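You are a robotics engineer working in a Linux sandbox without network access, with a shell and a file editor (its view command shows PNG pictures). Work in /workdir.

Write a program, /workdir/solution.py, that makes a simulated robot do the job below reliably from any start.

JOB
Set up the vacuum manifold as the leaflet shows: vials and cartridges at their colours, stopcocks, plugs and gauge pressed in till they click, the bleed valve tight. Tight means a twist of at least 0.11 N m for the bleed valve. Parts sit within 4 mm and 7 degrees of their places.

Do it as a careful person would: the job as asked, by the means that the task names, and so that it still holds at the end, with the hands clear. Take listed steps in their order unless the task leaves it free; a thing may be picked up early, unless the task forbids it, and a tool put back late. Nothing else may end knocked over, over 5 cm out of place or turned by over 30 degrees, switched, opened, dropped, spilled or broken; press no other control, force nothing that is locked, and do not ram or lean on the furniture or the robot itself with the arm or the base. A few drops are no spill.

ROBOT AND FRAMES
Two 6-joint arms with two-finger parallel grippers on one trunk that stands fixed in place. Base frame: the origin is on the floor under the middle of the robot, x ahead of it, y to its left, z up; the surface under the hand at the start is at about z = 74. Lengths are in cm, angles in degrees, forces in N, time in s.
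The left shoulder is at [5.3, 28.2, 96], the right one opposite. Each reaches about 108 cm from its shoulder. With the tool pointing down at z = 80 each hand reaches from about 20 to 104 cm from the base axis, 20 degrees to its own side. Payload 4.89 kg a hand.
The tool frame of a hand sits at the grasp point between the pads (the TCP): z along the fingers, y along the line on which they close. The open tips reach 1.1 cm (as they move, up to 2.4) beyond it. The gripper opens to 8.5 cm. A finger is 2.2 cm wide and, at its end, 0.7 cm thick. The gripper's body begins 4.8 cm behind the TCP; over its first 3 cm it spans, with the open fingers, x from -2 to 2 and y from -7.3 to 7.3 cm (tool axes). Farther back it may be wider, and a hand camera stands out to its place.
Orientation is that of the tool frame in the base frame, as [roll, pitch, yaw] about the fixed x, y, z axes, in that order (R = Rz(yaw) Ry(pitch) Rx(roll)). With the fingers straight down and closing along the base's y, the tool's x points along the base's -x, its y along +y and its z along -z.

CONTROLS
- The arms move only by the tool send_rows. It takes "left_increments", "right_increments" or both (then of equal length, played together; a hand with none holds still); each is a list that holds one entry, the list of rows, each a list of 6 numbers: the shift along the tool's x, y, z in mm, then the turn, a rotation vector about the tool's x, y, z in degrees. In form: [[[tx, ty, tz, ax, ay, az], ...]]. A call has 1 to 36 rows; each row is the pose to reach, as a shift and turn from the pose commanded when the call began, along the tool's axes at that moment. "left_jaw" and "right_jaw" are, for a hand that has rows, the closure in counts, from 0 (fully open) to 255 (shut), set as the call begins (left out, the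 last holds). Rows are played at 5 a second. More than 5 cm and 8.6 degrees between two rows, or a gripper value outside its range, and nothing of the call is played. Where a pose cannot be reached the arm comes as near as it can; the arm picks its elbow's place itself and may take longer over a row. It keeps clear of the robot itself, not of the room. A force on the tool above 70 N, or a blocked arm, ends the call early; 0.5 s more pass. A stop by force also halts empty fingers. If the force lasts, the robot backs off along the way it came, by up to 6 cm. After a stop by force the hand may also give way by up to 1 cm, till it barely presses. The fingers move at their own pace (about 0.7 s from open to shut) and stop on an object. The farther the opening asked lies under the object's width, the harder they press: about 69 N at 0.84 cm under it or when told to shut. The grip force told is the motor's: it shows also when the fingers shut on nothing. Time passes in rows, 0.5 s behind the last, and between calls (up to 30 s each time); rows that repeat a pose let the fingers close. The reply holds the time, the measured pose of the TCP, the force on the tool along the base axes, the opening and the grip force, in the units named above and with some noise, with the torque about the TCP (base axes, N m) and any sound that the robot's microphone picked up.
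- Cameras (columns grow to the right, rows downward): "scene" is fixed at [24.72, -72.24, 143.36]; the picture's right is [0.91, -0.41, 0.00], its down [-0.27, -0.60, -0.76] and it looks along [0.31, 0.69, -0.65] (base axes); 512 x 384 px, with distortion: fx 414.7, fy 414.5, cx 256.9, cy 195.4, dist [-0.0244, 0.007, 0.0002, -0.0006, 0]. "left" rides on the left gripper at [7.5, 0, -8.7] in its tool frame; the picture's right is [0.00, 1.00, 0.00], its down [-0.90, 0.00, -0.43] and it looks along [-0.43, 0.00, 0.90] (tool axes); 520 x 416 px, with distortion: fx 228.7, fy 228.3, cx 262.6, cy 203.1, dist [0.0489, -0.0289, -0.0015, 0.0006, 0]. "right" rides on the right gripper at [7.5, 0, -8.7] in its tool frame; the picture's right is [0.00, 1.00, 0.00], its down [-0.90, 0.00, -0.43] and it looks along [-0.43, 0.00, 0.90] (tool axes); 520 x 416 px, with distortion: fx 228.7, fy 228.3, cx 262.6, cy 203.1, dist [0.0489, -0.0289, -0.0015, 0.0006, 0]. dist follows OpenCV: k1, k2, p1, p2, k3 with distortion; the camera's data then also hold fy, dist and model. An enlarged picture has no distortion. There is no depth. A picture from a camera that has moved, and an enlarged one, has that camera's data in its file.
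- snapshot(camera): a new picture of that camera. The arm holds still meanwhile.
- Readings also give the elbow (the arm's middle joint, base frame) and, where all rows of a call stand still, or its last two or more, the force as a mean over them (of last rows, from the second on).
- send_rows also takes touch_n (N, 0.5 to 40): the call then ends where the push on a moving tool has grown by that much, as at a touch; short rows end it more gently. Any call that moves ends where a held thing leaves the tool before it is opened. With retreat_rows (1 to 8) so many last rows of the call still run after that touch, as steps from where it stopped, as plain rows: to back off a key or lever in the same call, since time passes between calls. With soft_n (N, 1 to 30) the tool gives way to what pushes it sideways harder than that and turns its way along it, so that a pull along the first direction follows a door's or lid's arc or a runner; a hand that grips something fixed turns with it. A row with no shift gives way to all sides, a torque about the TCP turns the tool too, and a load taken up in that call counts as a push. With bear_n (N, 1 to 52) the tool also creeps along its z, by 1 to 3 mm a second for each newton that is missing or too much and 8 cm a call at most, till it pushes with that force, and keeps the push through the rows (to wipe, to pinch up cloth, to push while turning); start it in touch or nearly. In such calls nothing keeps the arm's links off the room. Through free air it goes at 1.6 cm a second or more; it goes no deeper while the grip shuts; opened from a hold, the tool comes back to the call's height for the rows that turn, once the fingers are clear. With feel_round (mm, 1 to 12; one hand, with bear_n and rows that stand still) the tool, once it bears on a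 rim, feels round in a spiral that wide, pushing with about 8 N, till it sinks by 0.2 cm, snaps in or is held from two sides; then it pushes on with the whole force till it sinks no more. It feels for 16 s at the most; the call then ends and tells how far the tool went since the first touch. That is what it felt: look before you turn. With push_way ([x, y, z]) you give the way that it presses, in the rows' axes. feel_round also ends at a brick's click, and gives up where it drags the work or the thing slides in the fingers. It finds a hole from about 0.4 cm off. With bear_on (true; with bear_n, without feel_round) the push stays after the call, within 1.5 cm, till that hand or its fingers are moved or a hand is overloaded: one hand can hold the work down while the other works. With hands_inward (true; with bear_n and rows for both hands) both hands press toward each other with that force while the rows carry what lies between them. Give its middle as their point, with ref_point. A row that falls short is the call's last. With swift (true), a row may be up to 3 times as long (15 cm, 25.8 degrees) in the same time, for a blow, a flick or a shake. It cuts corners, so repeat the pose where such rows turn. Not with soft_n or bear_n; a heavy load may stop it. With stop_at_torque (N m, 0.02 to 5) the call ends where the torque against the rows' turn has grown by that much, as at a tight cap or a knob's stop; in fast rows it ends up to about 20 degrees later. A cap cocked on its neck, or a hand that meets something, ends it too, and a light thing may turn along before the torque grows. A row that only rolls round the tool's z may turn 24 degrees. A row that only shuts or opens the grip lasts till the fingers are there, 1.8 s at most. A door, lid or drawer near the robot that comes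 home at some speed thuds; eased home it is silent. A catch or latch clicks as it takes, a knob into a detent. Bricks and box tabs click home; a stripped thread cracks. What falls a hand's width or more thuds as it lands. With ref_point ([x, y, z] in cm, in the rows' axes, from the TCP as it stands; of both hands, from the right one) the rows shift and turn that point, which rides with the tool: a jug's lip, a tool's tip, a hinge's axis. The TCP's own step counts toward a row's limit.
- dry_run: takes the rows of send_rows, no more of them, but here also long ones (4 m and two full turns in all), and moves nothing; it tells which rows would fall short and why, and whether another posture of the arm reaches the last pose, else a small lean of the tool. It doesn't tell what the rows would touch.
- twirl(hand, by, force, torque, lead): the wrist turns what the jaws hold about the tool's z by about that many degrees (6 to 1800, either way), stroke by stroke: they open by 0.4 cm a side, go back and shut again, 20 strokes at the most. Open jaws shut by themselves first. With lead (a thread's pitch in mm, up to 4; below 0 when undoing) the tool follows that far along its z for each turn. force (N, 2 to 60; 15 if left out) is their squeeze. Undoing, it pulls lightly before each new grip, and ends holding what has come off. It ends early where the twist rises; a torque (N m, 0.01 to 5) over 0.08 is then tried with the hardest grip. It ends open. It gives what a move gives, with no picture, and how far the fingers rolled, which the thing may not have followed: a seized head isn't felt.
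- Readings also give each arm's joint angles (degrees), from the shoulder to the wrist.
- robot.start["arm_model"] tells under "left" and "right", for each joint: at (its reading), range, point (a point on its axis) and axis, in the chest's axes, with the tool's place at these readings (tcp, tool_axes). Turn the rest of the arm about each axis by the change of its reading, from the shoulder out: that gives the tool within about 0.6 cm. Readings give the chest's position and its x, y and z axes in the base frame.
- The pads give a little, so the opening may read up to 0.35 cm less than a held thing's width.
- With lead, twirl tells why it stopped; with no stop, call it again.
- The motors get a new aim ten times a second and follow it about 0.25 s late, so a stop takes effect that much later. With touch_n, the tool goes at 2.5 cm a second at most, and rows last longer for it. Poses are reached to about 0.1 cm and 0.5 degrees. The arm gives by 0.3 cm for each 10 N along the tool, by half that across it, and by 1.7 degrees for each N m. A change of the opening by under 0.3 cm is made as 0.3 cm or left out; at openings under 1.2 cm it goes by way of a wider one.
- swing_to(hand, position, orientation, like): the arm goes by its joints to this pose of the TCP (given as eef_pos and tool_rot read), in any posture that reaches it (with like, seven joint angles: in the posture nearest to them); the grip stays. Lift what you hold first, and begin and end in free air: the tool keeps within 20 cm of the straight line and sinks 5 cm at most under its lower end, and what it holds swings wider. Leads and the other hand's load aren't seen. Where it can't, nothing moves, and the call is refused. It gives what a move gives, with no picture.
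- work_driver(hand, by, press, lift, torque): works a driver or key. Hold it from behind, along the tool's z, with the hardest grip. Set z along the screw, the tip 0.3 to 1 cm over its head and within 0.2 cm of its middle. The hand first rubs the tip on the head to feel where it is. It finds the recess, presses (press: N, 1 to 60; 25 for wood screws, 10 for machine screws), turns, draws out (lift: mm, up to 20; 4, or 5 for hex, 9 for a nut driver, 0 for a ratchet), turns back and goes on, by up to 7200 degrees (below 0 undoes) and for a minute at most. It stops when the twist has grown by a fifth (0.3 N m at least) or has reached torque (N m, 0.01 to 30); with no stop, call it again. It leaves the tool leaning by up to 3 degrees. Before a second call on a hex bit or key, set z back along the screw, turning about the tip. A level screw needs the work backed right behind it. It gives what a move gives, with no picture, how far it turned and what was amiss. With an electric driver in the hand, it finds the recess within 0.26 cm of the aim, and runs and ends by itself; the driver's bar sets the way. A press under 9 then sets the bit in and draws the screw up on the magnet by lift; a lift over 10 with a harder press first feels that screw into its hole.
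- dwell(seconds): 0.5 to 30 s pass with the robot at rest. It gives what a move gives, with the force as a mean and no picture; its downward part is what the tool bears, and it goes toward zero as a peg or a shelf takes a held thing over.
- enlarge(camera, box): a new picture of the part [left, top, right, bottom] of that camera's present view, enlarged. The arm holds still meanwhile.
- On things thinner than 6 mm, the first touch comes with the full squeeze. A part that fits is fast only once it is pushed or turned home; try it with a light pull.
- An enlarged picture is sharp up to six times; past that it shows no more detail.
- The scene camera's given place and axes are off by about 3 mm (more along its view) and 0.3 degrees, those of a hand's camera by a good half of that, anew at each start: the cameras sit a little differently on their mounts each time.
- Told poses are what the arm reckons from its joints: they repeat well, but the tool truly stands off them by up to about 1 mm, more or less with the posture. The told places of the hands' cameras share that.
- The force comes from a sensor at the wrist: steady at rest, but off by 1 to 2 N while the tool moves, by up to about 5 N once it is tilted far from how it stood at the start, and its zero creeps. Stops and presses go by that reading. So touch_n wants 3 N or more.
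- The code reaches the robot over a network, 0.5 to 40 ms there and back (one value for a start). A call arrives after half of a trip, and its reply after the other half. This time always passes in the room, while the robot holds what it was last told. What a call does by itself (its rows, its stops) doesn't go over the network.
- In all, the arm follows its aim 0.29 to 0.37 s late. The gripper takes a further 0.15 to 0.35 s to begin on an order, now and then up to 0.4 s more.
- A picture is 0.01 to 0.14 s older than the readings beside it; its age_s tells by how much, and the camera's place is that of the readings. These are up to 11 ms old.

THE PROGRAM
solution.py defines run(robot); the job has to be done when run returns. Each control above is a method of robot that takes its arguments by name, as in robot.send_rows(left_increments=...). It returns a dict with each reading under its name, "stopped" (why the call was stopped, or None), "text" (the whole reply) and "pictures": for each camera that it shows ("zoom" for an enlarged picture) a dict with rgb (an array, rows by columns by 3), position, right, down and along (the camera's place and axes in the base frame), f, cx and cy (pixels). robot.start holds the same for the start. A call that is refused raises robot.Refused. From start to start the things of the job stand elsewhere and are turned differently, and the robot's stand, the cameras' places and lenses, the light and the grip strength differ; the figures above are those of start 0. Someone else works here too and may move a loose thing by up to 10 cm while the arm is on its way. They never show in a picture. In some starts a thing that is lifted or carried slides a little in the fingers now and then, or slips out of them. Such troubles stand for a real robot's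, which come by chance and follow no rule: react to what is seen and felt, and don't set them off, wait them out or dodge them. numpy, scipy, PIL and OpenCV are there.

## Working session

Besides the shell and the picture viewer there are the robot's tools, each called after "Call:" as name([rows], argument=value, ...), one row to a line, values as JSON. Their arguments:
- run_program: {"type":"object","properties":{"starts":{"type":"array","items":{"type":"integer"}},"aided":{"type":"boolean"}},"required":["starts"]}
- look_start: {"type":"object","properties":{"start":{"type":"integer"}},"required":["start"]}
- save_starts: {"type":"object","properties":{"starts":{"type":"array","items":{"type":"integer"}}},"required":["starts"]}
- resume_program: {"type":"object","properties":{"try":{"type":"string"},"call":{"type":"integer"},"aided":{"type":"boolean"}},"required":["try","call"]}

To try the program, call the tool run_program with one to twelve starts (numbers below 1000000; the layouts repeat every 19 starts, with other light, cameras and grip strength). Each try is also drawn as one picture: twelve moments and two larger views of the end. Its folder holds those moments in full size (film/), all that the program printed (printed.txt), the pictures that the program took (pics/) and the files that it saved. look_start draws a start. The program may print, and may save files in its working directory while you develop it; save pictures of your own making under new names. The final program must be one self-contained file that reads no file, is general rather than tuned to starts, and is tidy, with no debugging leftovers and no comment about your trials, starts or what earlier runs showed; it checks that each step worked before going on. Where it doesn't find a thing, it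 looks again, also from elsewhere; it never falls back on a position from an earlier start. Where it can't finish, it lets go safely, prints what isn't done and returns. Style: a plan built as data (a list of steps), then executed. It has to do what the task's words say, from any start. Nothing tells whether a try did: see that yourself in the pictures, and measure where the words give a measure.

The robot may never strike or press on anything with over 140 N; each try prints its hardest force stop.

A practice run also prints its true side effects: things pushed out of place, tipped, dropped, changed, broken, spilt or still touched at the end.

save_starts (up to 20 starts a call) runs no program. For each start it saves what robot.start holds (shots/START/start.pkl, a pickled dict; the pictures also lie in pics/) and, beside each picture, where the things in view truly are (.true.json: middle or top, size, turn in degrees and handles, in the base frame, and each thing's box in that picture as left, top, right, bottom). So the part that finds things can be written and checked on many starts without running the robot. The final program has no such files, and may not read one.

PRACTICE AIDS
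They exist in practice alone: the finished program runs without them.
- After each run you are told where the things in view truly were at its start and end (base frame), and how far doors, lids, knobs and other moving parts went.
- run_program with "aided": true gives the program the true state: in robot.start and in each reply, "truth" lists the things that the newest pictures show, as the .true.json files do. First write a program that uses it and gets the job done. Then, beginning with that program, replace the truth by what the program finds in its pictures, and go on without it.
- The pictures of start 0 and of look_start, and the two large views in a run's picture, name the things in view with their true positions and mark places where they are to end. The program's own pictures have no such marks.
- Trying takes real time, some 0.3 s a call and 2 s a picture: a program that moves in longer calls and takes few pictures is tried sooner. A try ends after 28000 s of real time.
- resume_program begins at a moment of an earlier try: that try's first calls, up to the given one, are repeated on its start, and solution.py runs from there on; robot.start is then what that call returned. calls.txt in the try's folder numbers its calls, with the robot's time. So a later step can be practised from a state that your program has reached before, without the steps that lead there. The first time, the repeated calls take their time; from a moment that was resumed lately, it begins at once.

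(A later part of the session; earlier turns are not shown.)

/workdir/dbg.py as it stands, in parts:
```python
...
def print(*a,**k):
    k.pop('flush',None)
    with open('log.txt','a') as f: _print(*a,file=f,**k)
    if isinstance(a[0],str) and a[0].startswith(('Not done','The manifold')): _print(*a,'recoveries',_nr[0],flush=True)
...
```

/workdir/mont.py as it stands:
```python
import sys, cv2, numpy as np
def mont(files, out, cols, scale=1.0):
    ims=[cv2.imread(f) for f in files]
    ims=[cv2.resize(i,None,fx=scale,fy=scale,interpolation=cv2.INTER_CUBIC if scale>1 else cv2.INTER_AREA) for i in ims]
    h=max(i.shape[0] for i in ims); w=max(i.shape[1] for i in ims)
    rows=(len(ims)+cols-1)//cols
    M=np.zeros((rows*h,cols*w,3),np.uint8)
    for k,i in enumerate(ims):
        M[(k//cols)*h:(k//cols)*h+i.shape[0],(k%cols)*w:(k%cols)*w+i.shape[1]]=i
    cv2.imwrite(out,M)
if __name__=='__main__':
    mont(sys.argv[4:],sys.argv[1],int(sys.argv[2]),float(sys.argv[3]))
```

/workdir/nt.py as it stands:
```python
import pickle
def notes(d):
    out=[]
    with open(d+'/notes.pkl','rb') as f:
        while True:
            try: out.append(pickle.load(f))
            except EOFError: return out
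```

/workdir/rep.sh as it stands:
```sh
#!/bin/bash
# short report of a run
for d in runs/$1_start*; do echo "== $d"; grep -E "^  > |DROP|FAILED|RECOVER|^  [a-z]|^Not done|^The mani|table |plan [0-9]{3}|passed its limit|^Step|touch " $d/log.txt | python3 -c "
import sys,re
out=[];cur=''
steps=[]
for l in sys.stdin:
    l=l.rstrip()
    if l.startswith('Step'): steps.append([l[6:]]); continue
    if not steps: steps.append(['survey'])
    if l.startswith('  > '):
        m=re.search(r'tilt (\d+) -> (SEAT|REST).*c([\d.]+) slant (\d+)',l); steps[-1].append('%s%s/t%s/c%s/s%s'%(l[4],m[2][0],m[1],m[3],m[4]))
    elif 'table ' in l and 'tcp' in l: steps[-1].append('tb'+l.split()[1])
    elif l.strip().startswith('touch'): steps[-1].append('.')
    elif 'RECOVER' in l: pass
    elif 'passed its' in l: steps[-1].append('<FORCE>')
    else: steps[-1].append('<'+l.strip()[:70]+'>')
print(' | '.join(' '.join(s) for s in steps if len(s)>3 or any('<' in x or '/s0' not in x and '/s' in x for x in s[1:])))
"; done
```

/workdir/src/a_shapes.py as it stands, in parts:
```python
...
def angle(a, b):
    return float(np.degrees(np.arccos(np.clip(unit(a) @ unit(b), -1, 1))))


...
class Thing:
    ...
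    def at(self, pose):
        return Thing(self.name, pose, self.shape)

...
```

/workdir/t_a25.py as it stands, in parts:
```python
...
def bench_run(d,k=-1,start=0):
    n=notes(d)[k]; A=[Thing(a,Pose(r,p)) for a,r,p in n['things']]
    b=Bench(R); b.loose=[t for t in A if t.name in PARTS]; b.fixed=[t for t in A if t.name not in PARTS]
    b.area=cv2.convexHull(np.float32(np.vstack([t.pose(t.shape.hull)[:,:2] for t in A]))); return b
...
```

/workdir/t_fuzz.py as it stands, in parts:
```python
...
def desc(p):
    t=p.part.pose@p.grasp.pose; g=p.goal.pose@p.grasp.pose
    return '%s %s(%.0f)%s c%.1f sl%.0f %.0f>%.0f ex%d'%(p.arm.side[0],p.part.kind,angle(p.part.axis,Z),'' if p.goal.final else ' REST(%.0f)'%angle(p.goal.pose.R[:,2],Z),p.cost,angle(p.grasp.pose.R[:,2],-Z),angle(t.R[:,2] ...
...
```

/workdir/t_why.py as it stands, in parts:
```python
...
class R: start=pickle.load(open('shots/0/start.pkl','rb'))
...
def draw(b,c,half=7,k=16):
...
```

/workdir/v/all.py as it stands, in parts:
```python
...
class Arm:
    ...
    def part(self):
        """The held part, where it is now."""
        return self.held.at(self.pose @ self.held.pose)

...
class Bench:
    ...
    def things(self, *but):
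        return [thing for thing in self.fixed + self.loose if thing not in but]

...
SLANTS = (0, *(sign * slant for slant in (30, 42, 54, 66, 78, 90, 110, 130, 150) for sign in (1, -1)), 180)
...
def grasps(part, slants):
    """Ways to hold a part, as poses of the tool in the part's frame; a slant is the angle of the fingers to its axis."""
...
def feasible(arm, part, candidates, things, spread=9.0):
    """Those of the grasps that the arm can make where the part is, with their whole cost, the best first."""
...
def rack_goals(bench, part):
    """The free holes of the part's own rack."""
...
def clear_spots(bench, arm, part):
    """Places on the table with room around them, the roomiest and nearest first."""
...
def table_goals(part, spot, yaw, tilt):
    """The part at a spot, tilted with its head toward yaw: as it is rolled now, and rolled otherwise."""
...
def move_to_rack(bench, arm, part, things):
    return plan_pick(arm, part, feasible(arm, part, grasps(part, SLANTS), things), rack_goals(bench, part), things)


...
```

Call:
run_program(starts=[20,48,49,53,54,55,56], aided=true)

```text
start 20: the program ran to its end; ended at 2248 s after 1320 calls; force stops 0; side effects: none; picture: runs/022_start20/film.png
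truly, at the start (base frame, cm): vial carrier middle [53.7, 26.1, 78.3], turned -87.0 degrees; manifold lid middle [56.8, -1.7, 76.2], turned 99.0 degrees; red-banded vial middle [64.2, 24.6, 78.2], turned -94.0 degrees; red-banded cartridge middle [87.2, 21.1, 77.7], turned -19.0 degrees; yellow-banded vial middle [64.9, 33.4, 78.2], turned -94.0 degrees; yellow-banded cartridge middle [85.6, 12.5, 77.7], turned -141.0 degrees; green-banded vial middle [63.9, 20.2, 78.2], turned -94.0 degrees; green-banded cartridge middle [91.1, 21.4, 77.7], turned -8.0 degrees; blue-banded vial middle [64.6, 29.0, 78.2], turned -94.0 degrees; blue-banded cartridge middle [76.8, 22.8, 78.5], turned -90.0 degrees; luer stopcock middle [69.1, -22.9, 74.6], turned -88.0 degrees; luer stopcock middle [63.2, -36.7, 74.6], turned -84.0 degrees; luer stopcock middle [70.1, -42.8, 75.1], turned -171.0 degrees; luer stopcock middle [78.4, -46.8, 74.6], turned -35.0 degrees; blanking plug middle [61.4, -22.6, 74.7], turned 55.0 degrees; blanking plug middle [56.2, -42.8, 74.7], turned -147.0 degrees
truly, at the end (base frame, cm): vial carrier middle [70.4, -2.6, 79.3], turned -90.0 degrees; manifold lid middle [70.2, -2.6, 85.4], turned 90.0 degrees; red-banded vial middle [70.4, 3.7, 79.2], turned 176.0 degrees; red-banded cartridge middle [87.2, 21.1, 77.7], turned -19.0 degrees; yellow-banded vial middle [70.3, 0.6, 79.2], turned -140.0 degrees; yellow-banded cartridge middle [85.6, 12.5, 77.7], turned -141.0 degrees; green-banded vial middle [70.4, -5.8, 79.2], turned -94.0 degrees; green-banded cartridge middle [91.1, 21.4, 77.7], turned -8.0 degrees; blue-banded vial middle [70.4, -9.0, 79.2], turned -125.0 degrees; blue-banded cartridge middle [76.8, 22.8, 78.5], turned -90.0 degrees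; luer stopcock middle [69.9, 0.6, 85.9], turned -90.0 degrees; luer stopcock middle [69.9, -5.8, 85.9], turned -90.0 degrees; luer stopcock middle [70.0, -9.0, 85.9], turned -90.0 degrees; blanking plug middle [70.2, 7.0, 86.0], turned -179.0 degrees; blanking plug middle [70.3, -12.2, 86.0], turned 180.0 degrees; vacuum gauge middle [73.1, -19.2, 79.8], turned -77.0 degrees
Not done: stopcock at red, blue cartridge, green cartridge, yellow cartridge, red cartridge recoveries 9

start 48: the program ran to its end; ended at 1682 s after 807 calls; force stops 0; side effects: none; picture: runs/022_start48/film.png
truly, at the start (base frame, cm): vial carrier middle [40.6, 29.8, 78.3], turned -91.0 degrees; manifold lid middle [42.1, -5.9, 76.2], turned 80.0 degrees; red-banded vial middle [50.7, 25.8, 78.2], turned -94.0 degrees; red-banded cartridge middle [61.9, 28.3, 78.5], turned -90.0 degrees; yellow-banded vial middle [51.3, 34.6, 78.2], turned -94.0 degrees; yellow-banded cartridge middle [67.4, 3.8, 77.7], turned -145.0 degrees; green-banded vial middle [50.4, 21.5, 78.2], turned -94.0 degrees; green-banded cartridge middle [68.8, 20.5, 77.7], turned -32.0 degrees; blue-banded vial middle [51.0, 30.2, 78.2], turned -94.0 degrees; blue-banded cartridge middle [65.5, 12.8, 77.7], turned 31.0 degrees; luer stopcock middle [53.9, -23.9, 74.6], turned -114.0 degrees; luer stopcock middle [54.9, -36.3, 74.8], turned -32.0 degrees; luer stopcock middle [51.5, -38.2, 77.2], turned -90.0 degrees; luer stopcock middle [58.8, -46.3, 74.6], turned -153.0 degrees; blanking plug middle [42.4, -40.6, 74.7], turned 112.0 degrees; blanking plug middle [35.3, -39.6, 74.7], turned 96.0 degrees
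truly, at the end (base frame, cm): vial carrier middle [55.2, -2.6, 79.3], turned -90.0 degrees; manifold lid middle [55.3, -2.4, 85.4], turned 90.0 degrees; red-banded vial middle [55.2, 3.9, 79.2], turned -49.0 degrees; red-banded cartridge middle [55.3, 4.0, 91.0], turned -166.0 degrees; yellow-banded vial middle [55.1, 0.5, 79.2], turned -154.0 degrees; yellow-banded cartridge middle [55.3, 0.7, 91.0], turned -130.0 degrees; green-banded vial middle [55.1, -5.8, 79.2], turned -94.0 degrees; green-banded cartridge middle [55.3, -5.7, 90.9], turned -92.0 degrees; blue-banded vial middle [55.2, -9.1, 79.2], turned -124.0 degrees; blue-banded cartridge middle [55.3, -8.8, 90.9], turned 45.0 degrees; luer stopcock middle [55.0, 4.0, 85.9], turned -90.0 degrees; luer stopcock middle [55.0, 0.8, 86.0], turned -91.0 degrees; luer stopcock middle [54.9, -8.8, 85.9], turned -91.0 degrees; luer stopcock middle [55.0, -5.7, 85.9], turned -89.0 degrees; blanking plug middle [55.3, 7.2, 86.0], turned 179.0 degrees; blanking plug middle [55.2, -12.0, 86.0], turned 179.0 degrees
The manifold is set up. recoveries 0

start 49: the program ran to its end; ended at 1728 s after 828 calls; force stops 0; side effects: none; picture: runs/022_start49/film.png
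truly, at the start (base frame, cm): vial carrier middle [48.3, 25.9, 78.3], turned 91.0 degrees; manifold lid middle [52.8, -1.7, 76.2], turned -88.0 degrees; red-banded vial middle [57.7, 27.0, 78.2], turned -104.0 degrees; red-banded cartridge middle [70.0, 31.3, 78.5], turned -95.0 degrees; yellow-banded vial middle [59.8, 35.5, 78.2], turned -104.0 degrees; yellow-banded cartridge middle [77.2, 0.8, 77.7], turned 93.0 degrees; green-banded vial middle [56.6, 22.7, 78.2], turned -104.0 degrees; green-banded cartridge middle [77.0, 35.7, 77.7], turned 41.0 degrees; blue-banded vial middle [58.8, 31.2, 78.2], turned -104.0 degrees; blue-banded cartridge middle [70.6, 15.0, 77.7], turned -27.0 degrees; luer stopcock middle [61.5, -29.4, 77.2], turned -90.0 degrees; luer stopcock middle [61.5, -33.8, 77.2], turned -90.0 degrees; luer stopcock middle [53.9, -41.7, 74.6], turned 174.0 degrees; luer stopcock middle [71.8, -53.9, 74.6], turned -18.0 degrees; blanking plug middle [52.6, -20.6, 74.7], turned 36.0 degrees; blanking plug middle [46.9, -39.7, 74.7], turned -179.0 degrees
truly, at the end (base frame, cm): vial carrier middle [65.3, -2.5, 79.3], turned 90.0 degrees; manifold lid middle [65.2, -2.5, 85.4], turned -90.0 degrees; red-banded vial middle [65.2, 3.9, 79.2], turned -148.0 degrees; red-banded cartridge middle [65.2, 3.9, 90.9], turned -170.0 degrees; yellow-banded vial middle [65.2, 0.7, 79.2], turned -148.0 degrees; yellow-banded cartridge middle [65.2, 0.7, 90.9], turned 109.0 degrees; green-banded vial middle [65.3, -5.8, 79.2], turned -163.0 degrees; green-banded cartridge middle [65.2, -5.7, 90.9], turned -18.0 degrees; blue-banded vial middle [65.4, -9.0, 79.2], turned -119.0 degrees; blue-banded cartridge middle [65.2, -8.9, 91.0], turned -42.0 degrees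; luer stopcock middle [64.9, -8.9, 85.9], turned -90.0 degrees; luer stopcock middle [64.9, -5.7, 85.9], turned -90.0 degrees; luer stopcock middle [64.9, 0.7, 85.9], turned -90.0 degrees; luer stopcock middle [64.9, 3.9, 85.9], turned -90.0 degrees; blanking plug middle [65.2, -12.1, 86.0], turned -14.0 degrees; blanking plug middle [65.2, 7.1, 86.0], turned -142.0 degrees
The manifold is set up. recoveries 1

start 53: the program ran to its end; ended at 1071 s after 531 calls; force stops 0; side effects: none; picture: runs/022_start53/film.png
truly, at the start (base frame, cm): vial carrier middle [39.6, 18.7, 78.3], turned -84.0 degrees; manifold lid middle [40.8, -8.9, 76.2], turned -83.0 degrees; red-banded vial middle [49.1, 17.6, 78.2], turned -97.0 degrees; red-banded cartridge middle [69.8, 19.9, 77.7], turned -48.0 degrees; yellow-banded vial middle [50.3, 26.3, 78.2], turned -97.0 degrees; yellow-banded cartridge middle [63.8, 3.6, 77.7], turned -102.0 degrees; green-banded vial middle [48.6, 13.2, 78.2], turned -97.0 degrees; green-banded cartridge middle [65.4, 28.5, 77.7], turned -98.0 degrees; blue-banded vial middle [49.7, 22.0, 78.2], turned -97.0 degrees; blue-banded cartridge middle [59.2, 19.4, 78.5], turned -87.0 degrees; luer stopcock middle [54.1, -29.2, 74.6], turned 45.0 degrees; luer stopcock middle [51.5, -38.8, 77.2], turned -90.0 degrees; luer stopcock middle [56.1, -43.3, 74.6], turned 146.0 degrees; luer stopcock middle [42.0, -56.0, 74.6], turned -86.0 degrees; blanking plug middle [44.3, -27.7, 74.7], turned 176.0 degrees; blanking plug middle [37.3, -28.4, 74.7], turned 29.0 degrees
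truly, at the end (base frame, cm): vial carrier middle [55.2, -7.4, 79.3], turned -90.0 degrees; manifold lid middle [40.8, -8.9, 76.2], turned -83.0 degrees; red-banded vial middle [49.1, 17.6, 78.2], turned -97.0 degrees; red-banded cartridge middle [69.8, 19.9, 77.7], turned -48.0 degrees; yellow-banded vial middle [50.3, 26.3, 78.2], turned -97.0 degrees; yellow-banded cartridge middle [63.8, 3.6, 77.7], turned -102.0 degrees; green-banded vial middle [48.6, 13.2, 78.2], turned -97.0 degrees; green-banded cartridge middle [65.4, 28.5, 77.7], turned -98.0 degrees; blue-banded vial middle [69.0, 12.1, 74.9], turned -91.0 degrees; blue-banded cartridge middle [59.2, 19.4, 78.5], turned -87.0 degrees; luer stopcock middle [54.1, -29.2, 74.6], turned 45.0 degrees; luer stopcock middle [51.5, -38.8, 77.2], turned -90.0 degrees; luer stopcock middle [56.1, -43.3, 74.6], turned 146.0 degrees; luer stopcock middle [42.0, -56.0, 74.6], turned -86.0 degrees; blanking plug middle [44.3, -27.7, 74.7], turned 176.0 degrees; blanking plug middle [37.3, -28.4, 74.7], turned 29.0 degrees
Not done: blue vial, green vial, yellow vial, red vial, lid, right plug, left plug, stopcock at blue, stopcock at green, stopcock at yellow, stopcock at red, blue cartridge, green cartridge, yellow cartridge, red cartridge recoveries 2

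start 54: the program ran to its end; ended at 904 s after 326 calls; force stops 0; side effects: none; picture: runs/022_start54/film.png
truly, at the start (base frame, cm): vial carrier middle [38.5, 28.8, 78.3], turned -95.0 degrees; manifold lid middle [42.7, -1.7, 76.3], turned -67.0 degrees; red-banded vial middle [48.6, 21.6, 78.2], turned -90.0 degrees; red-banded cartridge middle [56.2, 26.0, 77.7], turned 33.0 degrees; yellow-banded vial middle [48.6, 30.4, 78.2], turned -90.0 degrees; yellow-banded cartridge middle [63.7, 12.4, 77.7], turned 77.0 degrees; green-banded vial middle [48.6, 17.2, 78.2], turned -90.0 degrees; green-banded cartridge middle [63.1, 45.6, 77.7], turned -30.0 degrees; blue-banded vial middle [48.6, 26.0, 78.2], turned -90.0 degrees; blue-banded cartridge middle [75.2, 16.3, 77.7], turned 128.0 degrees; luer stopcock middle [49.1, -18.2, 74.6], turned 180.0 degrees; luer stopcock middle [46.2, -24.4, 74.6], turned 104.0 degrees; luer stopcock middle [55.4, -37.8, 74.6], turned 132.0 degrees; luer stopcock middle [42.7, -41.8, 74.6], turned 53.0 degrees; blanking plug middle [38.6, -21.6, 74.7], turned 91.0 degrees; blanking plug middle [35.5, -36.1, 74.7], turned -79.0 degrees
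truly, at the end (base frame, cm): vial carrier middle [55.2, -2.6, 79.3], turned -90.0 degrees; manifold lid middle [42.7, -1.7, 76.3], turned -67.0 degrees; red-banded vial middle [49.4, 21.5, 78.2], turned -87.0 degrees; red-banded cartridge middle [56.2, 26.0, 77.7], turned 33.0 degrees; yellow-banded vial middle [49.7, 17.1, 78.2], turned 100.0 degrees; yellow-banded cartridge middle [63.7, 12.4, 77.7], turned 77.0 degrees; green-banded vial middle [55.1, -5.8, 79.2], turned -104.0 degrees; green-banded cartridge middle [63.1, 45.6, 77.7], turned -30.0 degrees; blue-banded vial middle [55.2, -8.9, 79.2], turned -31.0 degrees; blue-banded cartridge middle [75.2, 16.3, 77.7], turned 128.0 degrees; luer stopcock middle [49.1, -18.2, 74.6], turned 180.0 degrees; luer stopcock middle [46.2, -24.4, 74.6], turned 104.0 degrees; luer stopcock middle [55.4, -37.8, 74.6], turned 132.0 degrees; luer stopcock middle [42.7, -41.8, 74.6], turned 53.0 degrees; blanking plug middle [38.6, -21.6, 74.7], turned 91.0 degrees; blanking plug middle [35.5, -36.1, 74.7], turned -79.0 degrees
Not done: yellow vial, red vial, lid, right plug, left plug, stopcock at blue, stopcock at green, stopcock at yellow, stopcock at red, blue cartridge, green cartridge, yellow cartridge, red cartridge recoveries 6

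start 55: the program ran to its end; ended at 1748 s after 843 calls; force stops 0; side effects: none; picture: runs/022_start55/film.png
truly, at the start (base frame, cm): vial carrier middle [48.3, 41.6, 78.3], turned 94.0 degrees; manifold lid middle [52.7, 6.1, 76.2], turned 98.0 degrees; red-banded vial middle [59.6, 32.6, 78.2], turned -89.0 degrees; red-banded cartridge middle [78.6, 28.3, 77.7], turned -170.0 degrees; yellow-banded vial middle [59.5, 41.4, 78.2], turned -89.0 degrees; yellow-banded cartridge middle [66.6, 25.7, 77.7], turned -144.0 degrees; green-banded vial middle [59.7, 28.2, 78.2], turned -89.0 degrees; green-banded cartridge middle [68.5, 55.0, 77.7], turned 113.0 degrees; blue-banded vial middle [59.5, 37.0, 78.2], turned -89.0 degrees; blue-banded cartridge middle [66.9, 36.7, 77.7], turned 169.0 degrees; luer stopcock middle [56.5, -19.8, 74.6], turned -78.0 degrees; luer stopcock middle [57.6, -24.8, 74.6], turned -174.0 degrees; luer stopcock middle [64.1, -27.4, 77.2], turned -96.0 degrees; luer stopcock middle [54.4, -37.3, 74.6], turned 24.0 degrees; blanking plug middle [53.4, -10.9, 74.7], turned 160.0 degrees; blanking plug middle [49.9, -24.5, 76.4], turned -92.0 degrees
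truly, at the end (base frame, cm): vial carrier middle [65.2, 7.4, 79.3], turned 90.0 degrees; manifold lid middle [65.3, 7.5, 85.4], turned 90.0 degrees; red-banded vial middle [65.2, 13.9, 79.2], turned -44.0 degrees; red-banded cartridge middle [65.3, 13.8, 90.9], turned 116.0 degrees; yellow-banded vial middle [65.1, 10.5, 79.2], turned -149.0 degrees; yellow-banded cartridge middle [65.4, 10.7, 90.9], turned -83.0 degrees; green-banded vial middle [65.2, 4.3, 79.2], turned -14.0 degrees; green-banded cartridge middle [65.3, 4.3, 90.9], turned 8.0 degrees; blue-banded vial middle [65.2, 1.0, 79.2], turned -119.0 degrees; blue-banded cartridge middle [65.4, 1.1, 91.0], turned 155.0 degrees; luer stopcock middle [65.0, 13.9, 85.8], turned -90.0 degrees; luer stopcock middle [65.0, 10.7, 85.9], turned -90.0 degrees; luer stopcock middle [65.1, 1.1, 85.9], turned -89.0 degrees; luer stopcock middle [65.0, 4.3, 85.9], turned -91.0 degrees; blanking plug middle [65.3, 17.1, 86.0], turned -85.0 degrees; blanking plug middle [65.4, -2.1, 86.0], turned -92.0 degrees
The manifold is set up. recoveries 1

start 56: the program ran to its end; ended at 1832 s after 857 calls; force stops 0; side effects: none; picture: runs/022_start56/film.png
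truly, at the start (base frame, cm): vial carrier middle [43.8, 20.3, 78.3], turned -89.0 degrees; manifold lid middle [46.2, -10.5, 76.2], turned -102.0 degrees; red-banded vial middle [55.6, 20.6, 78.2], turned -95.0 degrees; red-banded cartridge middle [74.0, 27.3, 77.7], turned 119.0 degrees; yellow-banded vial middle [56.4, 29.3, 78.2], turned -95.0 degrees; yellow-banded cartridge middle [71.4, 3.3, 77.7], turned -139.0 degrees; green-banded vial middle [55.2, 16.2, 78.2], turned -95.0 degrees; green-banded cartridge middle [68.6, 32.9, 74.9], turned 88.0 degrees; blue-banded vial middle [56.0, 25.0, 78.2], turned -95.0 degrees; blue-banded cartridge middle [65.0, 9.9, 75.6], turned 7.0 degrees; luer stopcock middle [60.3, -35.2, 74.6], turned 121.0 degrees; luer stopcock middle [41.9, -44.9, 74.6], turned -152.0 degrees; luer stopcock middle [49.8, -47.8, 74.6], turned 95.0 degrees; luer stopcock middle [58.8, -58.4, 74.6], turned 167.0 degrees; blanking plug middle [41.1, -32.7, 74.7], turned -90.0 degrees; blanking plug middle [52.8, -34.9, 74.7], turned -5.0 degrees
truly, at the end (base frame, cm): vial carrier middle [60.4, -7.5, 79.3], turned -90.0 degrees; manifold lid middle [60.2, -7.6, 85.4], turned -90.0 degrees; red-banded vial middle [60.3, -1.1, 79.2], turned -124.0 degrees; red-banded cartridge middle [60.2, -1.1, 90.9], turned 44.0 degrees; yellow-banded vial middle [60.4, -4.3, 79.2], turned -140.0 degrees; yellow-banded cartridge middle [60.2, -4.4, 90.9], turned -123.0 degrees; green-banded vial middle [60.3, -10.8, 79.2], turned -140.0 degrees; green-banded cartridge middle [60.2, -10.8, 90.9], turned -146.0 degrees; blue-banded vial middle [60.3, -13.9, 79.2], turned -125.0 degrees; blue-banded cartridge middle [60.2, -14.0, 91.0], turned 133.0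 degrees; luer stopcock middle [59.9, -1.2, 85.9], turned -89.0 degrees; luer stopcock middle [59.9, -14.0, 85.9], turned -88.0 degrees; luer stopcock middle [59.9, -4.4, 85.9], turned -90.0 degrees; luer stopcock middle [59.9, -10.8, 85.9], turned -90.0 degrees; blanking plug middle [60.2, -17.2, 86.0], turned 1.0 degrees; blanking plug middle [60.2, 2.0, 86.1], turned 55.0 degrees
The manifold is set up. recoveries 0
```

```bash
cd /workdir; ./rep.sh 022 | cut -c1-1800
```

```text
== runs/022_start20
right plug rS/t90/c0.6/s42 tb-0.21 . | left plug rS/t89/c0.8/s42 tb-0.26 . | stopcock at blue rS/t90/c0.9/s42 tb-0.28 . | stopcock at green rR/t91/c0.9/s54 tb-0.29 . rS/t90/c1.0/s42 tb-0.17 . | stopcock at yellow rR/t91/c2.3/s91 tb-0.36 <the fingers missed the stopcock> rR/t96/c2.5/s95 <the fingers missed the stopcock> rR/t90/c2.5/s90 tb-0.34 <the fingers missed the stopcock> rR/t90/c2.5/s90 tb-0.38 . rS/t90/c0.9/s42 tb-0.23 . | stopcock at red <no stopcock is found> <no stopcock is found> <no stopcock is found> <no stopcock is found> <no stopcock is found> <no stopcock is found> <Not done: stopcock at red, blue cartridge, green cartridge, yellow car>
== runs/022_start48
right plug rS/t92/c0.6/s42 tb-0.13 . | left plug rS/t90/c1.0/s42 tb-0.25 . | stopcock at green rR/t89/c1.0/s130 tb-0.13 . rS/t91/c1.5/s54 tb-0.31 . | stopcock at yellow rS/t92/c2.2/s42 tb-0.24 . | stopcock at red rR/t91/c2.2/s97 tb-0.37 . rS/t92/c1.3/s42 tb-0.23 . | red cartridge lS/t0/c0.1/s0 . <The manifold is set up.>
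== runs/022_start49
right plug rS/t89/c0.8/s42 tb-0.18 . | left plug rR/t90/c1.3/s66 tb-0.25 <the fingers missed the plug> rS/t90/c0.6/s42 tb-0.24 . | stopcock at yellow rS/t90/c1.1/s54 tb-0.20 . | stopcock at red rS/t92/c1.4/s42 tb-0.21 . | red cartridge lS/t0/c0.1/s0 . <The manifold is set up.>
== runs/022_start53
blue vial lS/t0/c0.1/s0 <the blue vial slipped out of the fingers> lR/t90/c1.8/s90 . lR/t90/c1.3/s66 tb-0.25 . lR/t90/c1.8/s90 tb-0.35 . lR/t91/c2.2/s90 tb-0.27 . lR/t90/c2.8/s90 tb-0.29 . lR/t90/c3.2/s90 <the blue vial slipped out of the fingers> lR/t90/c3.2/s90 tb-0.25 . lR/t90/c3.6/s90 . lR/t90/c4.0/s90 . lR/t90/c4.4/s90 tb-0.31 . lR/t91/c4.8/s91 . lR/t90/c5.2/s90 . lR/t91/c5.6/s91 . lR/t91/c6.0/s91 tb-0.31 . lR/t90/c6.4/s90 . <Not done: blue vial, green vial, yellow vial, red vial, lid, right plu>
== runs/022_start54
yellow vial lR/t180/c1.2/s150 . lR/t90/c2.5/s42 tb-0.28 . <there is no way to take the yellow vial> <there is no way to take the yellow vial> <there is no way to take the yellow vial> <there is no way to take the yellow vial> <there is no way to take the yellow vial> <there is no way to take the yellow vial> <Not done: yellow vial, red vial, lid, right plug, left plug, stopcock >
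== runs/022_start55
carrier lS/t0/c0.1/s0 <the carrier is no longer where it was> lS/t0/c0.1/s0 . | left plug rR/t90/c1.2/s110 tb-0.31 . rS/t90/c0.5/s42 tb-0.24 . | stopcock at green rR/t90/c1.1/s54 tb-0.24 . <plan 110s> rS/t91/c2.1/s42 tb-0.16 . | stopcock at yellow rS/t90/c0.8/s42 tb-0.25 . | stopcock at red rR/t90/c0.9/s54 tb-0.22 . rS/t90/c1.6/s42 tb-0.16 . | red cartridge lS/t0/c0.1/s0 . <The manifold is set up.>
== runs/022_start56
right plug rS/t90/c0.7/s42 tb-0.17 . | left plug rR/t89/c1.5/s89 tb-0.30 . rS/t92/c0.7/s42 tb-0.23 . | stopcock at blue rS/t90/c0.9/s54 tb-0.26 . | stopcock at green rS/t90/c1.4/s42 tb-0.18 . | stopcock at yellow rS/t90/c1.4/s54 . | stopcock at red rR/t92/c2.0/s117 . rS/t91/c1.2/s54 tb-0.19 . | blue cartridge lS/t70/c0.4/s30 . | green cartridge lR/t87/c1.3/s87 tb-0.14 . lS/t87/c0.6/s66 . | red cartridge lS/t0/c0.1/s0 . <The manifold is set up.>
```

```bash
cd /workdir; head -30 runs/022_start54/log.txt | cut -c1-160; grep -n -A60 "Step: green vial" runs/022_start54/log.txt | cut -c1-220
```

```text
/workdir/runs/022_start54 {'blue': -6.4, 'green': -3.2, 'yellow': 3.2, 'red': 6.4}
   tank [55.35 -5.6  79.05] tilt 0 m0.74
   leaflet [ 86.53 -14.01  86.51] tilt 30 m0.89
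   stopcock rack [ 51.83 -36.05  75.5 ] tilt 0 m0.90
   cartridge rack [61.9  24.86 74.84] tilt 0 m0.74
   gauge rack [ 66.26 -32.62  75.09] tilt 0 m0.78
   plug rack [ 41.34 -32.01  75.  ] tilt 0 m0.86
   vial rack [48.73 23.69 75.76] tilt 0 m0.55
   lid [42.81 -1.76 76.36] tilt 0 m0.78
   carrier [38.64 28.69 78.29] tilt 0 m0.76
   gauge [ 66.88 -35.82  77.11] tilt 0 m0.66
   red vial [48.65 21.48 78.23] tilt 0 m0.54
   green vial [48.66 17.08 78.21] tilt 0 m0.50
   blue vial [48.63 25.9  78.25] tilt 0 m0.52
   valve [ 62.1  -30.2   75.47] tilt 0 m0.96
   red cartridge [56.25 25.84 77.73] tilt 0 m0.72
   stopcock [ 42.69 -41.87  74.59] tilt 90 m0.91
   stopcock [ 46.25 -24.43  74.61] tilt 91 m0.91
   stopcock [ 49.11 -18.26  74.59] tilt 91 m0.85
   stopcock [ 55.41 -37.91  74.58] tilt 90 m0.88
   plug [ 35.5  -36.14  74.94] tilt 96 m0.81
   plug [ 38.58 -21.69  74.81] tilt 92 m0.88
   yellow cartridge [63.83 12.31 77.72] tilt 0 m0.80
   green cartridge [63.21 45.46 77.6 ] tilt 0 m0.78
   blue cartridge [75.26 16.13 77.65] tilt 0 m0.76
   yellow vial [48.86 30.3  82.25] tilt 180 m0.72
Step: bleed valve
  > right valve [ 62.08 -30.16  75.53] tilt 0 -> SEAT c0.8 slant 0 handtilt 0>0 ex1
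 [1] last valve m0.88 tip shift [-0.01 -0.   -0.02] turn [ 0.  0. -0.] 
    grip tcp [ 62.11 -30.15  78.38] L [-0.4  0.3  0.8] gap 2.56/80
84:Step: green vial
85-  > left green vial [48.67 17.1  78.17] tilt 0 -> SEAT c0.9 slant 0 handtilt 0>0 ex1
86- [16] last green vial m0.64 tip shift [0.03 0.   0.  ] turn [-0.  0.  0.] err [ 0.04 -0.08 -0.04] tilt 0/0
87-    grip tcp [48.6  17.13 82.98] L [-0.1 -0.1  0. ] gap 1.76/30
88- [17] hold green vial m0.76 tip shift [ 0.03  0.   -0.1 ] turn [ 0. -0. -0.] err [-0.06 -0.05  0.07] tilt 0/0
89- [18] aim carrier m0.65 tip shift [ 0.04 -0.05 -0.01] turn [ 0.  -0.   0.4] err [-0.02 -0.13  0.  ] tilt 0/0
90-   t510 l [55.11 -5.87 83.97] F [0.1 0.6 1.1] gap 1.76/30N | stopped in row 21 (left hand): TOUCH
91-    touch -0.14 tip [55.07 -5.91 75.55] L [ 0.1 -0.4  0.8] gap 1.76/30
92-    press 2 tip [55.09 -5.93 75.54] L [-1.3  0.5  9.1] gap 1.76/30
93-    relax tip [55.08 -5.92 75.54] L [-0.2 -0.3  2.7] gap 1.76/30
94- [19] confirm green vial m0.56 tip shift [ 0.16 -0.07  0.14] turn [ -0.1   0.1 -15.2] err [-0.02 -0.1   0.04] tilt 0/0
95-     off [-0.16 -0.07 -0.14] tilt 0.1 yaw 15.2
96-Step: yellow vial
97-   plan 6s
98-  > left yellow vial [48.62 30.31 82.32] tilt 180 -> REST [56.5  39.5  76.98] c1.2 slant 150 handtilt 30>43 ex1
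99- [20] last yellow vial m0.95 tip shift [-0.05 -0.02 -0.03] turn [-0.   0.1  0.1] 
100-    grip tcp [49.67 29.68 81.76] L [-0.8 -1.3  0.7] gap 1.76/38
101- [21] hold yellow vial m0.98 tip shift [-0.04 -0.01  0.04] turn [-0.   0.6 -0. ] 
102-   t560 l [53.26 42.57 78.1 ] F [-1.5 -1.3  2.7] gap 1.76/38N | stopped in row 7 (left hand): TOUCH
103-    touch 1.15 tip [56.45 39.41 78.13] L [-0.5 -0.2  1. ] gap 1.76/38
104-    press 1 tip [56.41 39.43 78.08] L [ 0.3 -1.4  5.2] gap 1.76/38
105-    relax tip [56.38 39.44 78.14] L [-0.4  0.5  1.2] gap 1.76/38
106-  > left yellow vial [51.45 45.06 74.95] tilt 90 -> REST [48.72 17.09 74.46] c2.5 slant 42 handtilt 48>42 ex1
107- [22] last yellow vial m0.74 tip shift [ 0.02 -0.02  0.01] turn [-0.   0.   0.1] err [ 0.02 -0.14  0.06] tilt 90/90
108-   t600 l [54.11 42.44 76.36] F [-1.6 -1.5  1.9] gap 3.04/0N | stopped in row 7 (left hand): TOUCH
109-    table -0.28 tcp [54.11 42.44 76.36] L [-0.6 -0.4  0.2] gap 3.04/0
110-    grip tcp [54.1  42.43 76.46] L [ 0.2  0.1 -0.3] gap 1.76/38
111- [23] hold yellow vial m0.79 tip shift [-0.01 -0.01  0.02] turn [ 0.  -0.2 -0. ] err [-0.1  -0.01  0.06] tilt 1/1
112- [24] aim vial rack m0.75 tip shift [-0.04 -0.03  0.08] turn [ 0.  -0.   0.1] 
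113-   t616 l [47.17 17.11 85.  ] F [ 0.9  1.2 -1.2] gap 1.76/38N | stopped in row 8 (left hand): TOUCH
114-    touch 3.14 tip [48.68 17.1  77.55] L [ 0.2 -0.1 -0.3] gap 1.76/38
115-    press 16 tip [49.63 17.06 74.59] L [-0.7 -0.5  5.8] gap 1.76/38
116-    relax tip [49.6  17.07 74.59] L [0.  0.5 0.1] gap 1.76/38
117-  there is no way to take the yellow vial
118-!! RECOVER 1
119-  there is no way to take the yellow vial
120-!! RECOVER 2
121-  there is no way to take the yellow vial
122-!! RECOVER 3
123-  there is no way to take the yellow vial
124-!! RECOVER 4
125-  there is no way to take the yellow vial
126-!! RECOVER 5
127-  there is no way to take the yellow vial
128-!! RECOVER 6
129-Not done: yellow vial, red vial, lid, right plug, left plug, stopcock at blue, stopcock at green, stopcock at yellow, stopcock at red, blue cartridge, green cartridge, yellow cartridge, red cartridge
```

```bash
cd /workdir; python3 mont.py v/a.png 4 1 runs/022_start54/n016.png runs/022_start54/n020.png runs/022_start54/n021.png runs/022_start54/n024.png; grep -n -A75 "Step: blue vial" runs/022_start53/log.txt | grep -E "^[0-9]+-  [>a-z]|plan" | cut -c1-200
```

```text
73-  > left blue vial [49.71 21.95 78.17] tilt 0 -> SEAT c0.1 slant 0 handtilt 0>0 ex1
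77-  the blue vial slipped out of the fingers
79-  > left blue vial [51.96 11.47 74.93] tilt 90 -> REST [72.7  12.   74.87] c1.8 slant 90 handtilt 0>0 ex1
87-  > left blue vial [69.04 12.19 74.95] tilt 90 -> REST [72.7  12.   74.87] c1.3 slant 66 handtilt 24>24 ex1
97-  > left blue vial [69.02 12.54 74.96] tilt 90 -> REST [72.7  12.   74.87] c1.8 slant 90 handtilt 0>0 ex1
107-  > left blue vial [68.93 12.07 74.93] tilt 91 -> REST [72.7  12.   74.87] c2.2 slant 90 handtilt 1>0 ex1
117-  > left blue vial [68.91 12.03 74.95] tilt 90 -> REST [72.7  12.   74.87] c2.8 slant 90 handtilt 0>0 ex1
127-  > left blue vial [68.95 12.02 74.96] tilt 90 -> REST [72.7  12.   74.87] c3.2 slant 90 handtilt 0>0 ex1
131-  the blue vial slipped out of the fingers
133-  > left blue vial [68.78 12.01 74.91] tilt 90 -> REST [72.7  12.   74.87] c3.2 slant 90 handtilt 0>0 ex1
143-  > left blue vial [68.97 12.05 74.93] tilt 90 -> REST [72.7  12.   74.87] c3.6 slant 90 handtilt 0>0 ex1
```

View /workdir/v/a.png

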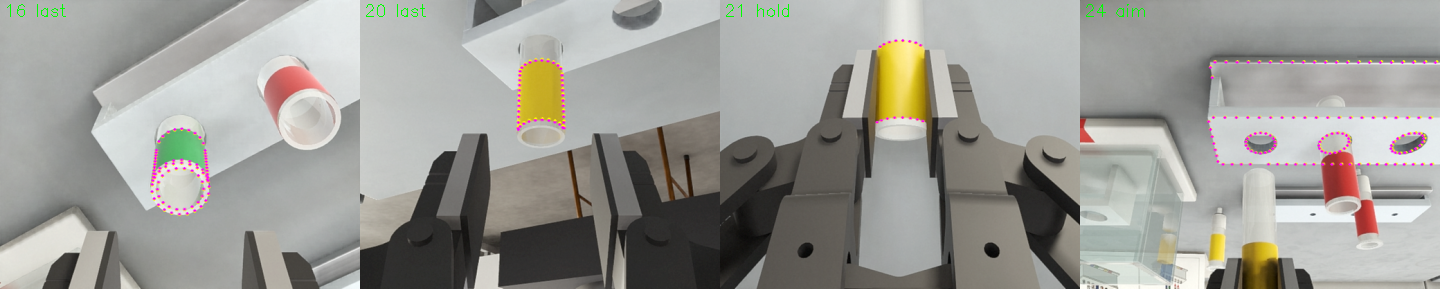

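```bash
cd /workdir; OMP_NUM_THREADS=1 python3 - <<'E'
from t_a25 import *
from t_fuzz import desc
d='runs/022_start53'; N=notes(d)
k=[i for i,n in enumerate(N) if n['tag']=='last' and n['a'][0]=='blue vial'][3]
b=bench_run(d,k); b.area=bench_run(d,0).area; part=[t for t in b.loose if t.name=='blue vial'][0]; arm=b.arms['left']; things=b.things(part)
print(part.middle,part.axis)
o=feasible(arm,part,grasps(part,SLANTS),things); print([(round(angle(g.pose.R[:,2],-Z)),round(g.cost,1)) for g in o])
G=rack_goals(b,part); print(len(G),G[0].pose.p,move_to_rack(b,arm,part,things))
for spot in clear_spots(b,arm,part):
  for yaw in (135, 180, 90, -135, 45, -90, 0, -45):
    laid=part.at(table_goals(part,spot,yaw,90)[0].pose); p=move_to_rack(b,arm,laid,things)
    print(spot,yaw,p and desc(p))
cv2.imwrite('v/a.png',draw(b,np.array([60,15]),35,9))
E
```

```text
[69.02 12.54 74.96] [-1.   -0.01 -0.01]
[(66, np.float64(0.3)), (78, np.float64(0.3)), (90, np.float64(0.4)), (66, np.float64(0.5)), (78, np.float64(0.6)), (66, np.float64(0.6)), (90, np.float64(0.6)), (78, np.float64(0.6)), (90, np.float64(0.7)), (66, np.float64(0.8)), (78, np.float64(0.8)), (66, np.float64(0.8)), (110, np.float64(0.8)), (90, np.float64(0.9)), (78, np.float64(0.9)), (90, np.float64(0.9)), (110, np.float64(1.0)), (66, np.float64(1.0)), (78, np.float64(1.1)), (66, np.float64(1.1)), (110, np.float64(1.1)), (90, np.float64(1.1)), (78, np.float64(1.1)), (90, np.float64(1.2)), (110, np.float64(1.2)), (66, np.float64(1.3)), (110, np.float64(1.4)), (78, np.float64(1.4)), (90, np.float64(1.4)), (110, np.float64(1.5)), (110, np.float64(1.6)), (110, np.float64(1.7))]
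24 [49.69 21.97 74.43] None
[69.  12.  75.5] 135 None
[69.  12.  75.5] 180 l vial(90) REST(0) c2.7 sl54 36>54 ex1
[69.  12.  75.5] 90 None
[69.  12.  75.5] -135 None
[69.  12.  75.5] 45 None
[69.  12.  75.5] -90 None
[69.  12.  75.5] 0 None
[69.  12.  75.5] -45 None
[69.  -3.  75.5] 135 None
[69.  -3.  75.5] 180 None
[69.  -3.  75.5] 90 None
[69.  -3.  75.5] -135 None
[69.  -3.  75.5] 45 None
[69.  -3.  75.5] -90 None
[69.  -3.  75.5] 0 None
[69.  -3.  75.5] -45 None
[42.  27.  75.5] 135 None
[42.  27.  75.5] 180 None
[42.  27.  75.5] 90 l vial(90) REST(0) c1.5 sl42 48>42 ex1
[42.  27.  75.5] -135 l vial(90) REST(0) c1.4 sl54 36>54 ex1
[42.  27.  75.5] 45 None
[42.  27.  75.5] -90 None
[42.  27.  75.5] 0 None
[42.  27.  75.5] -45 None
```

View /workdir/v/a.png

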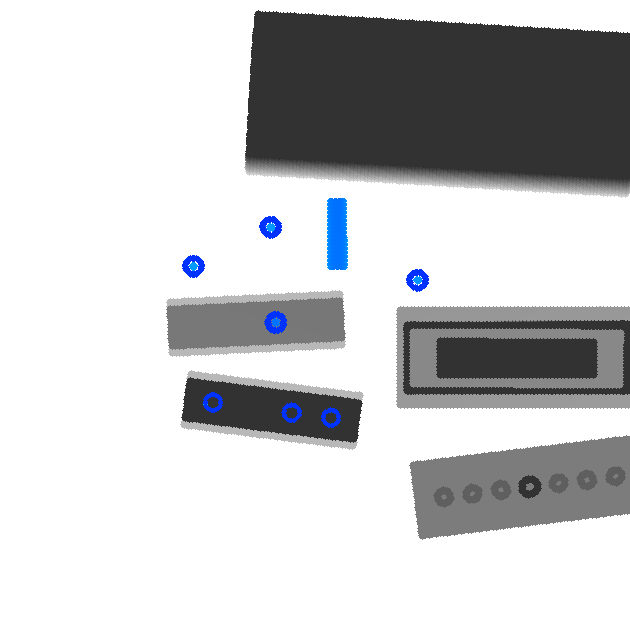

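```bash
cd /workdir; grep -E "^   (stopcock|plug)" runs/022_start20/log.txt; grep -n -A62 "Step: stopcock at yellow" runs/022_start20/log.txt | cut -c1-200 | grep -v -E "relax|TOUCH"; grep -B6 -A3 "missed the plug" runs/022_start49/log.txt | cut -c1-200
```

```text
   stopcock rack [ 67.12 -37.85  75.4 ] tilt 0 m0.85
   plug rack [ 56.21 -32.07  74.93] tilt 0 m0.89
   stopcock [ 63.06 -36.78  74.62] tilt 92 m0.83
   stopcock [ 78.36 -46.85  74.54] tilt 90 m0.90
   stopcock [ 69.05 -23.02  74.6 ] tilt 90 m0.83
   plug [ 61.26 -22.72  74.65] tilt 94 m0.80
   plug [ 56.07 -42.85  74.71] tilt 92 m0.82
   stopcock [ 70.04 -42.86  75.01] tilt 89 m0.80
216:Step: stopcock at yellow
217-   plan 6s
218-  > right stopcock [ 69.07 -23.    74.56] tilt 91 -> REST [ 55.66 -10.34  74.64] c2.3 slant 91 handtilt 25>25 ex1
219- [53] last stopcock m0.93 tip shift [ 0.07 -0.01  0.02] turn [ 0.1  0.  -0.3] err [-0.04 -0.04 -0.03] tilt 91/90 yaw -88/-178
221-    table -0.36 tcp [ 69.08 -23.91  76.18] L [ 4.4 -4.2  0.1] gap 5.85/0
222-    grip tcp [ 69.1  -23.87  76.64] L [ 3.8 -6.   5.3] gap 2.67/69
223-  the fingers missed the stopcock
224-!! RECOVER 1
225-   plan 6s
226-  > right stopcock [ 70.03 -42.85  75.24] tilt 96 -> REST [ 55.66 -10.34  74.91] c2.5 slant 95 handtilt 25>12 ex2
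227- [54] last stopcock m0.67 tip shift [-0.14 -0.   -0.05] turn [ 0.5  0.  -1.3] err [ 0.02 -0.04  0.13] tilt 96/90 yaw -168/99
228-    grip tcp [ 72.03 -42.5   77.04] L [3.1 0.4 1.9] gap 2.61/69
229-  the fingers missed the stopcock
230-!! RECOVER 2
231-  > right stopcock [ 70.02 -22.84  74.61] tilt 90 -> REST [ 55.66 -10.34  74.64] c2.5 slant 90 handtilt 0>0 ex1
232- [55] last stopcock m0.94 tip shift [-0.02 -0.02 -0.01] turn [ 0.1  0.  -0.2] err [-0.06 -0.03  0.02] tilt 90/90 yaw -80/-170
233-    table -0.34 tcp [ 68.84 -24.21  76.31] L [ 2.6 -2.9  3.1] gap 3.48/0
234-    grip tcp [ 68.84 -24.22  76.42] L [ 2.3 -2.5  2.4] gap 1.71/69
235-  the fingers missed the stopcock
236-!! RECOVER 3
237-  > right stopcock [ 69.91 -22.85  74.55] tilt 90 -> REST [ 55.66 -10.34  74.64] c2.5 slant 90 handtilt 0>0 ex1
238- [56] last stopcock m0.93 tip shift [-0.05 -0.03 -0.04] turn [ 0.   0.  -0.1] err [-0.05 -0.01 -0.01] tilt 90/90 yaw -98/172
239-    table -0.38 tcp [ 69.88 -23.35  75.93] L [ 3.  -2.4  2.3] gap 5.88/0
240-    grip tcp [ 69.88 -23.34  76.18] L [ 2.7 -2.9  2.5] gap 4.68/68
241- [57] hold stopcock m0.79 tip shift [-0.02 -0.02 -0.04] turn [ 0.  -0.2 -0. ] err [-0.06 -0.02  0.01] tilt 90/90 yaw -45/-135
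243-    touch 0.05 tip [ 55.62 -10.33  74.69] L [ 0.1 -0.3  0.5] gap 4.68/69
244-    press 1 tip [ 55.64 -10.32  74.7 ] L [-1.7 -1.3  7.4] gap 4.68/68
246-  > right stopcock [ 54.08 -12.33  74.55] tilt 90 -> SEAT c0.9 slant 42 handtilt 48>42 ex1
247- [58] last stopcock m0.82 tip shift [-0.06  0.05 -0.02] turn [ 0.  0. -0.] err [-0.14 -0.08  0.01] tilt 90/90 yaw -45/-135
249-    table -0.23 tcp [ 52.24 -14.21  76.39] L [ 1.2 -3.8 -1.3] gap 3.15/0
250-    grip tcp [ 52.23 -14.2   76.5 ] L [ 0.9 -3.9 -1.4] gap 1.92/68
251- [59] hold stopcock m0.87 tip shift [-0.02  0.02 -0.02] turn [-0.2 -0.3  0.2] err [-0.05  0.09  0.05] tilt 0/1 yaw -1/0
252- [60] aim lid m0.82 tip shift [-0.01 -0.06 -0.03] turn [ 0.1  0.  -0.1] err [0.   0.06 0.05] tilt 0/0
254-    touch 1.17 tip [70.28  0.66 84.73] L [-0.3 -0.1 -1.7] gap 1.92/69
255-   t1364 r [70.03  2.42 88.57] F [-3.8  5.7  8.8] gap 1.92/69N | heard: snap
256-    press 9 tip [70.35  0.62 83.57] L [-1.2  2.6  8.3] gap 1.92/69
257-    press 0 tip [70.35  0.62 83.57] L [-1.2  2.6  8.3] gap 1.92/69
259- [61] confirm stopcock m0.68 tip shift [0.04 0.03 0.06] turn [-0.5  0.4 -0.8] err [-0.05 -0.09 -0.07] tilt 1/1 yaw 0/1
260-     off [-0.04  0.03 -0.06] tilt 0.7 yaw 0.8
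261- [62] last stopcock m0.73 tip shift [-0.02 -0.06 -0.01] turn [ 0.   0.  -0.1] err [-0.11 -0.08 -0.06] tilt 1/1 yaw 0/1
262-    grip tcp [70.18  0.6  90.11] L [ 2.1 -1.9  0.2] gap 1.29/69
263-    turn 179.3 [-0.15 -0.03  0.01] tcp [70.19  0.68 90.12] L [ 2.1 -2.2 -0.3] gap 1.29/68
264- [63] confirm stopcock m0.67 tip shift [ 0.05 -0.05  0.03] turn [-0.2 -0.2 -0.3] err [ 0.01 -0.05 -0.04] tilt 0/0 yaw 180/-180
265-     off [-0.05 -0.05 -0.03] tilt 0.0 yaw 0.3
266-Step: stopcock at red
267-  no stopcock is found
268-!! RECOVER 4
269-  no stopcock is found
270-!! RECOVER 5
271-  no stopcock is found
272-!! RECOVER 6
273-  no stopcock is found
274-!! RECOVER 7
275-  no stopcock is found
276-!! RECOVER 8
277-  no stopcock is found
278-!! RECOVER 9
   plan 14s
  > right plug [ 46.94 -39.66  74.77] tilt 90 -> REST [ 49.13 -16.87  74.69] c1.3 slant 66 handtilt 24>24 ex1
 [35] last plug m0.83 tip shift [ 0.01 -0.01  0.01] turn [ 0.  0. -0.] err [0.05 0.05 0.06] tilt 90/90
   t912 r [ 47.74 -39.68  76.62] F [-0.1 -0.3  1.5] gap 2.72/0N | stopped in row 8 (right hand): TOUCH
    table -0.25 tcp [ 47.74 -39.68  76.62] L [0.7 0.3 0.7] gap 2.72/0
    grip tcp [ 47.77 -39.67  76.71] L [ 0.   0.7 -0.7] gap 0.00/49
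  the fingers missed the plug
!! RECOVER 1
  > right plug [ 46.96 -45.1   74.7 ] tilt 90 -> SEAT c0.6 slant 42 handtilt 48>41 ex1
 [36] last plug m0.86 tip shift [-0.01  0.03 -0.01] turn [ 0.1 -0.  -0.2] err [ 0.06  0.03 -0.01] tilt 90/90
```

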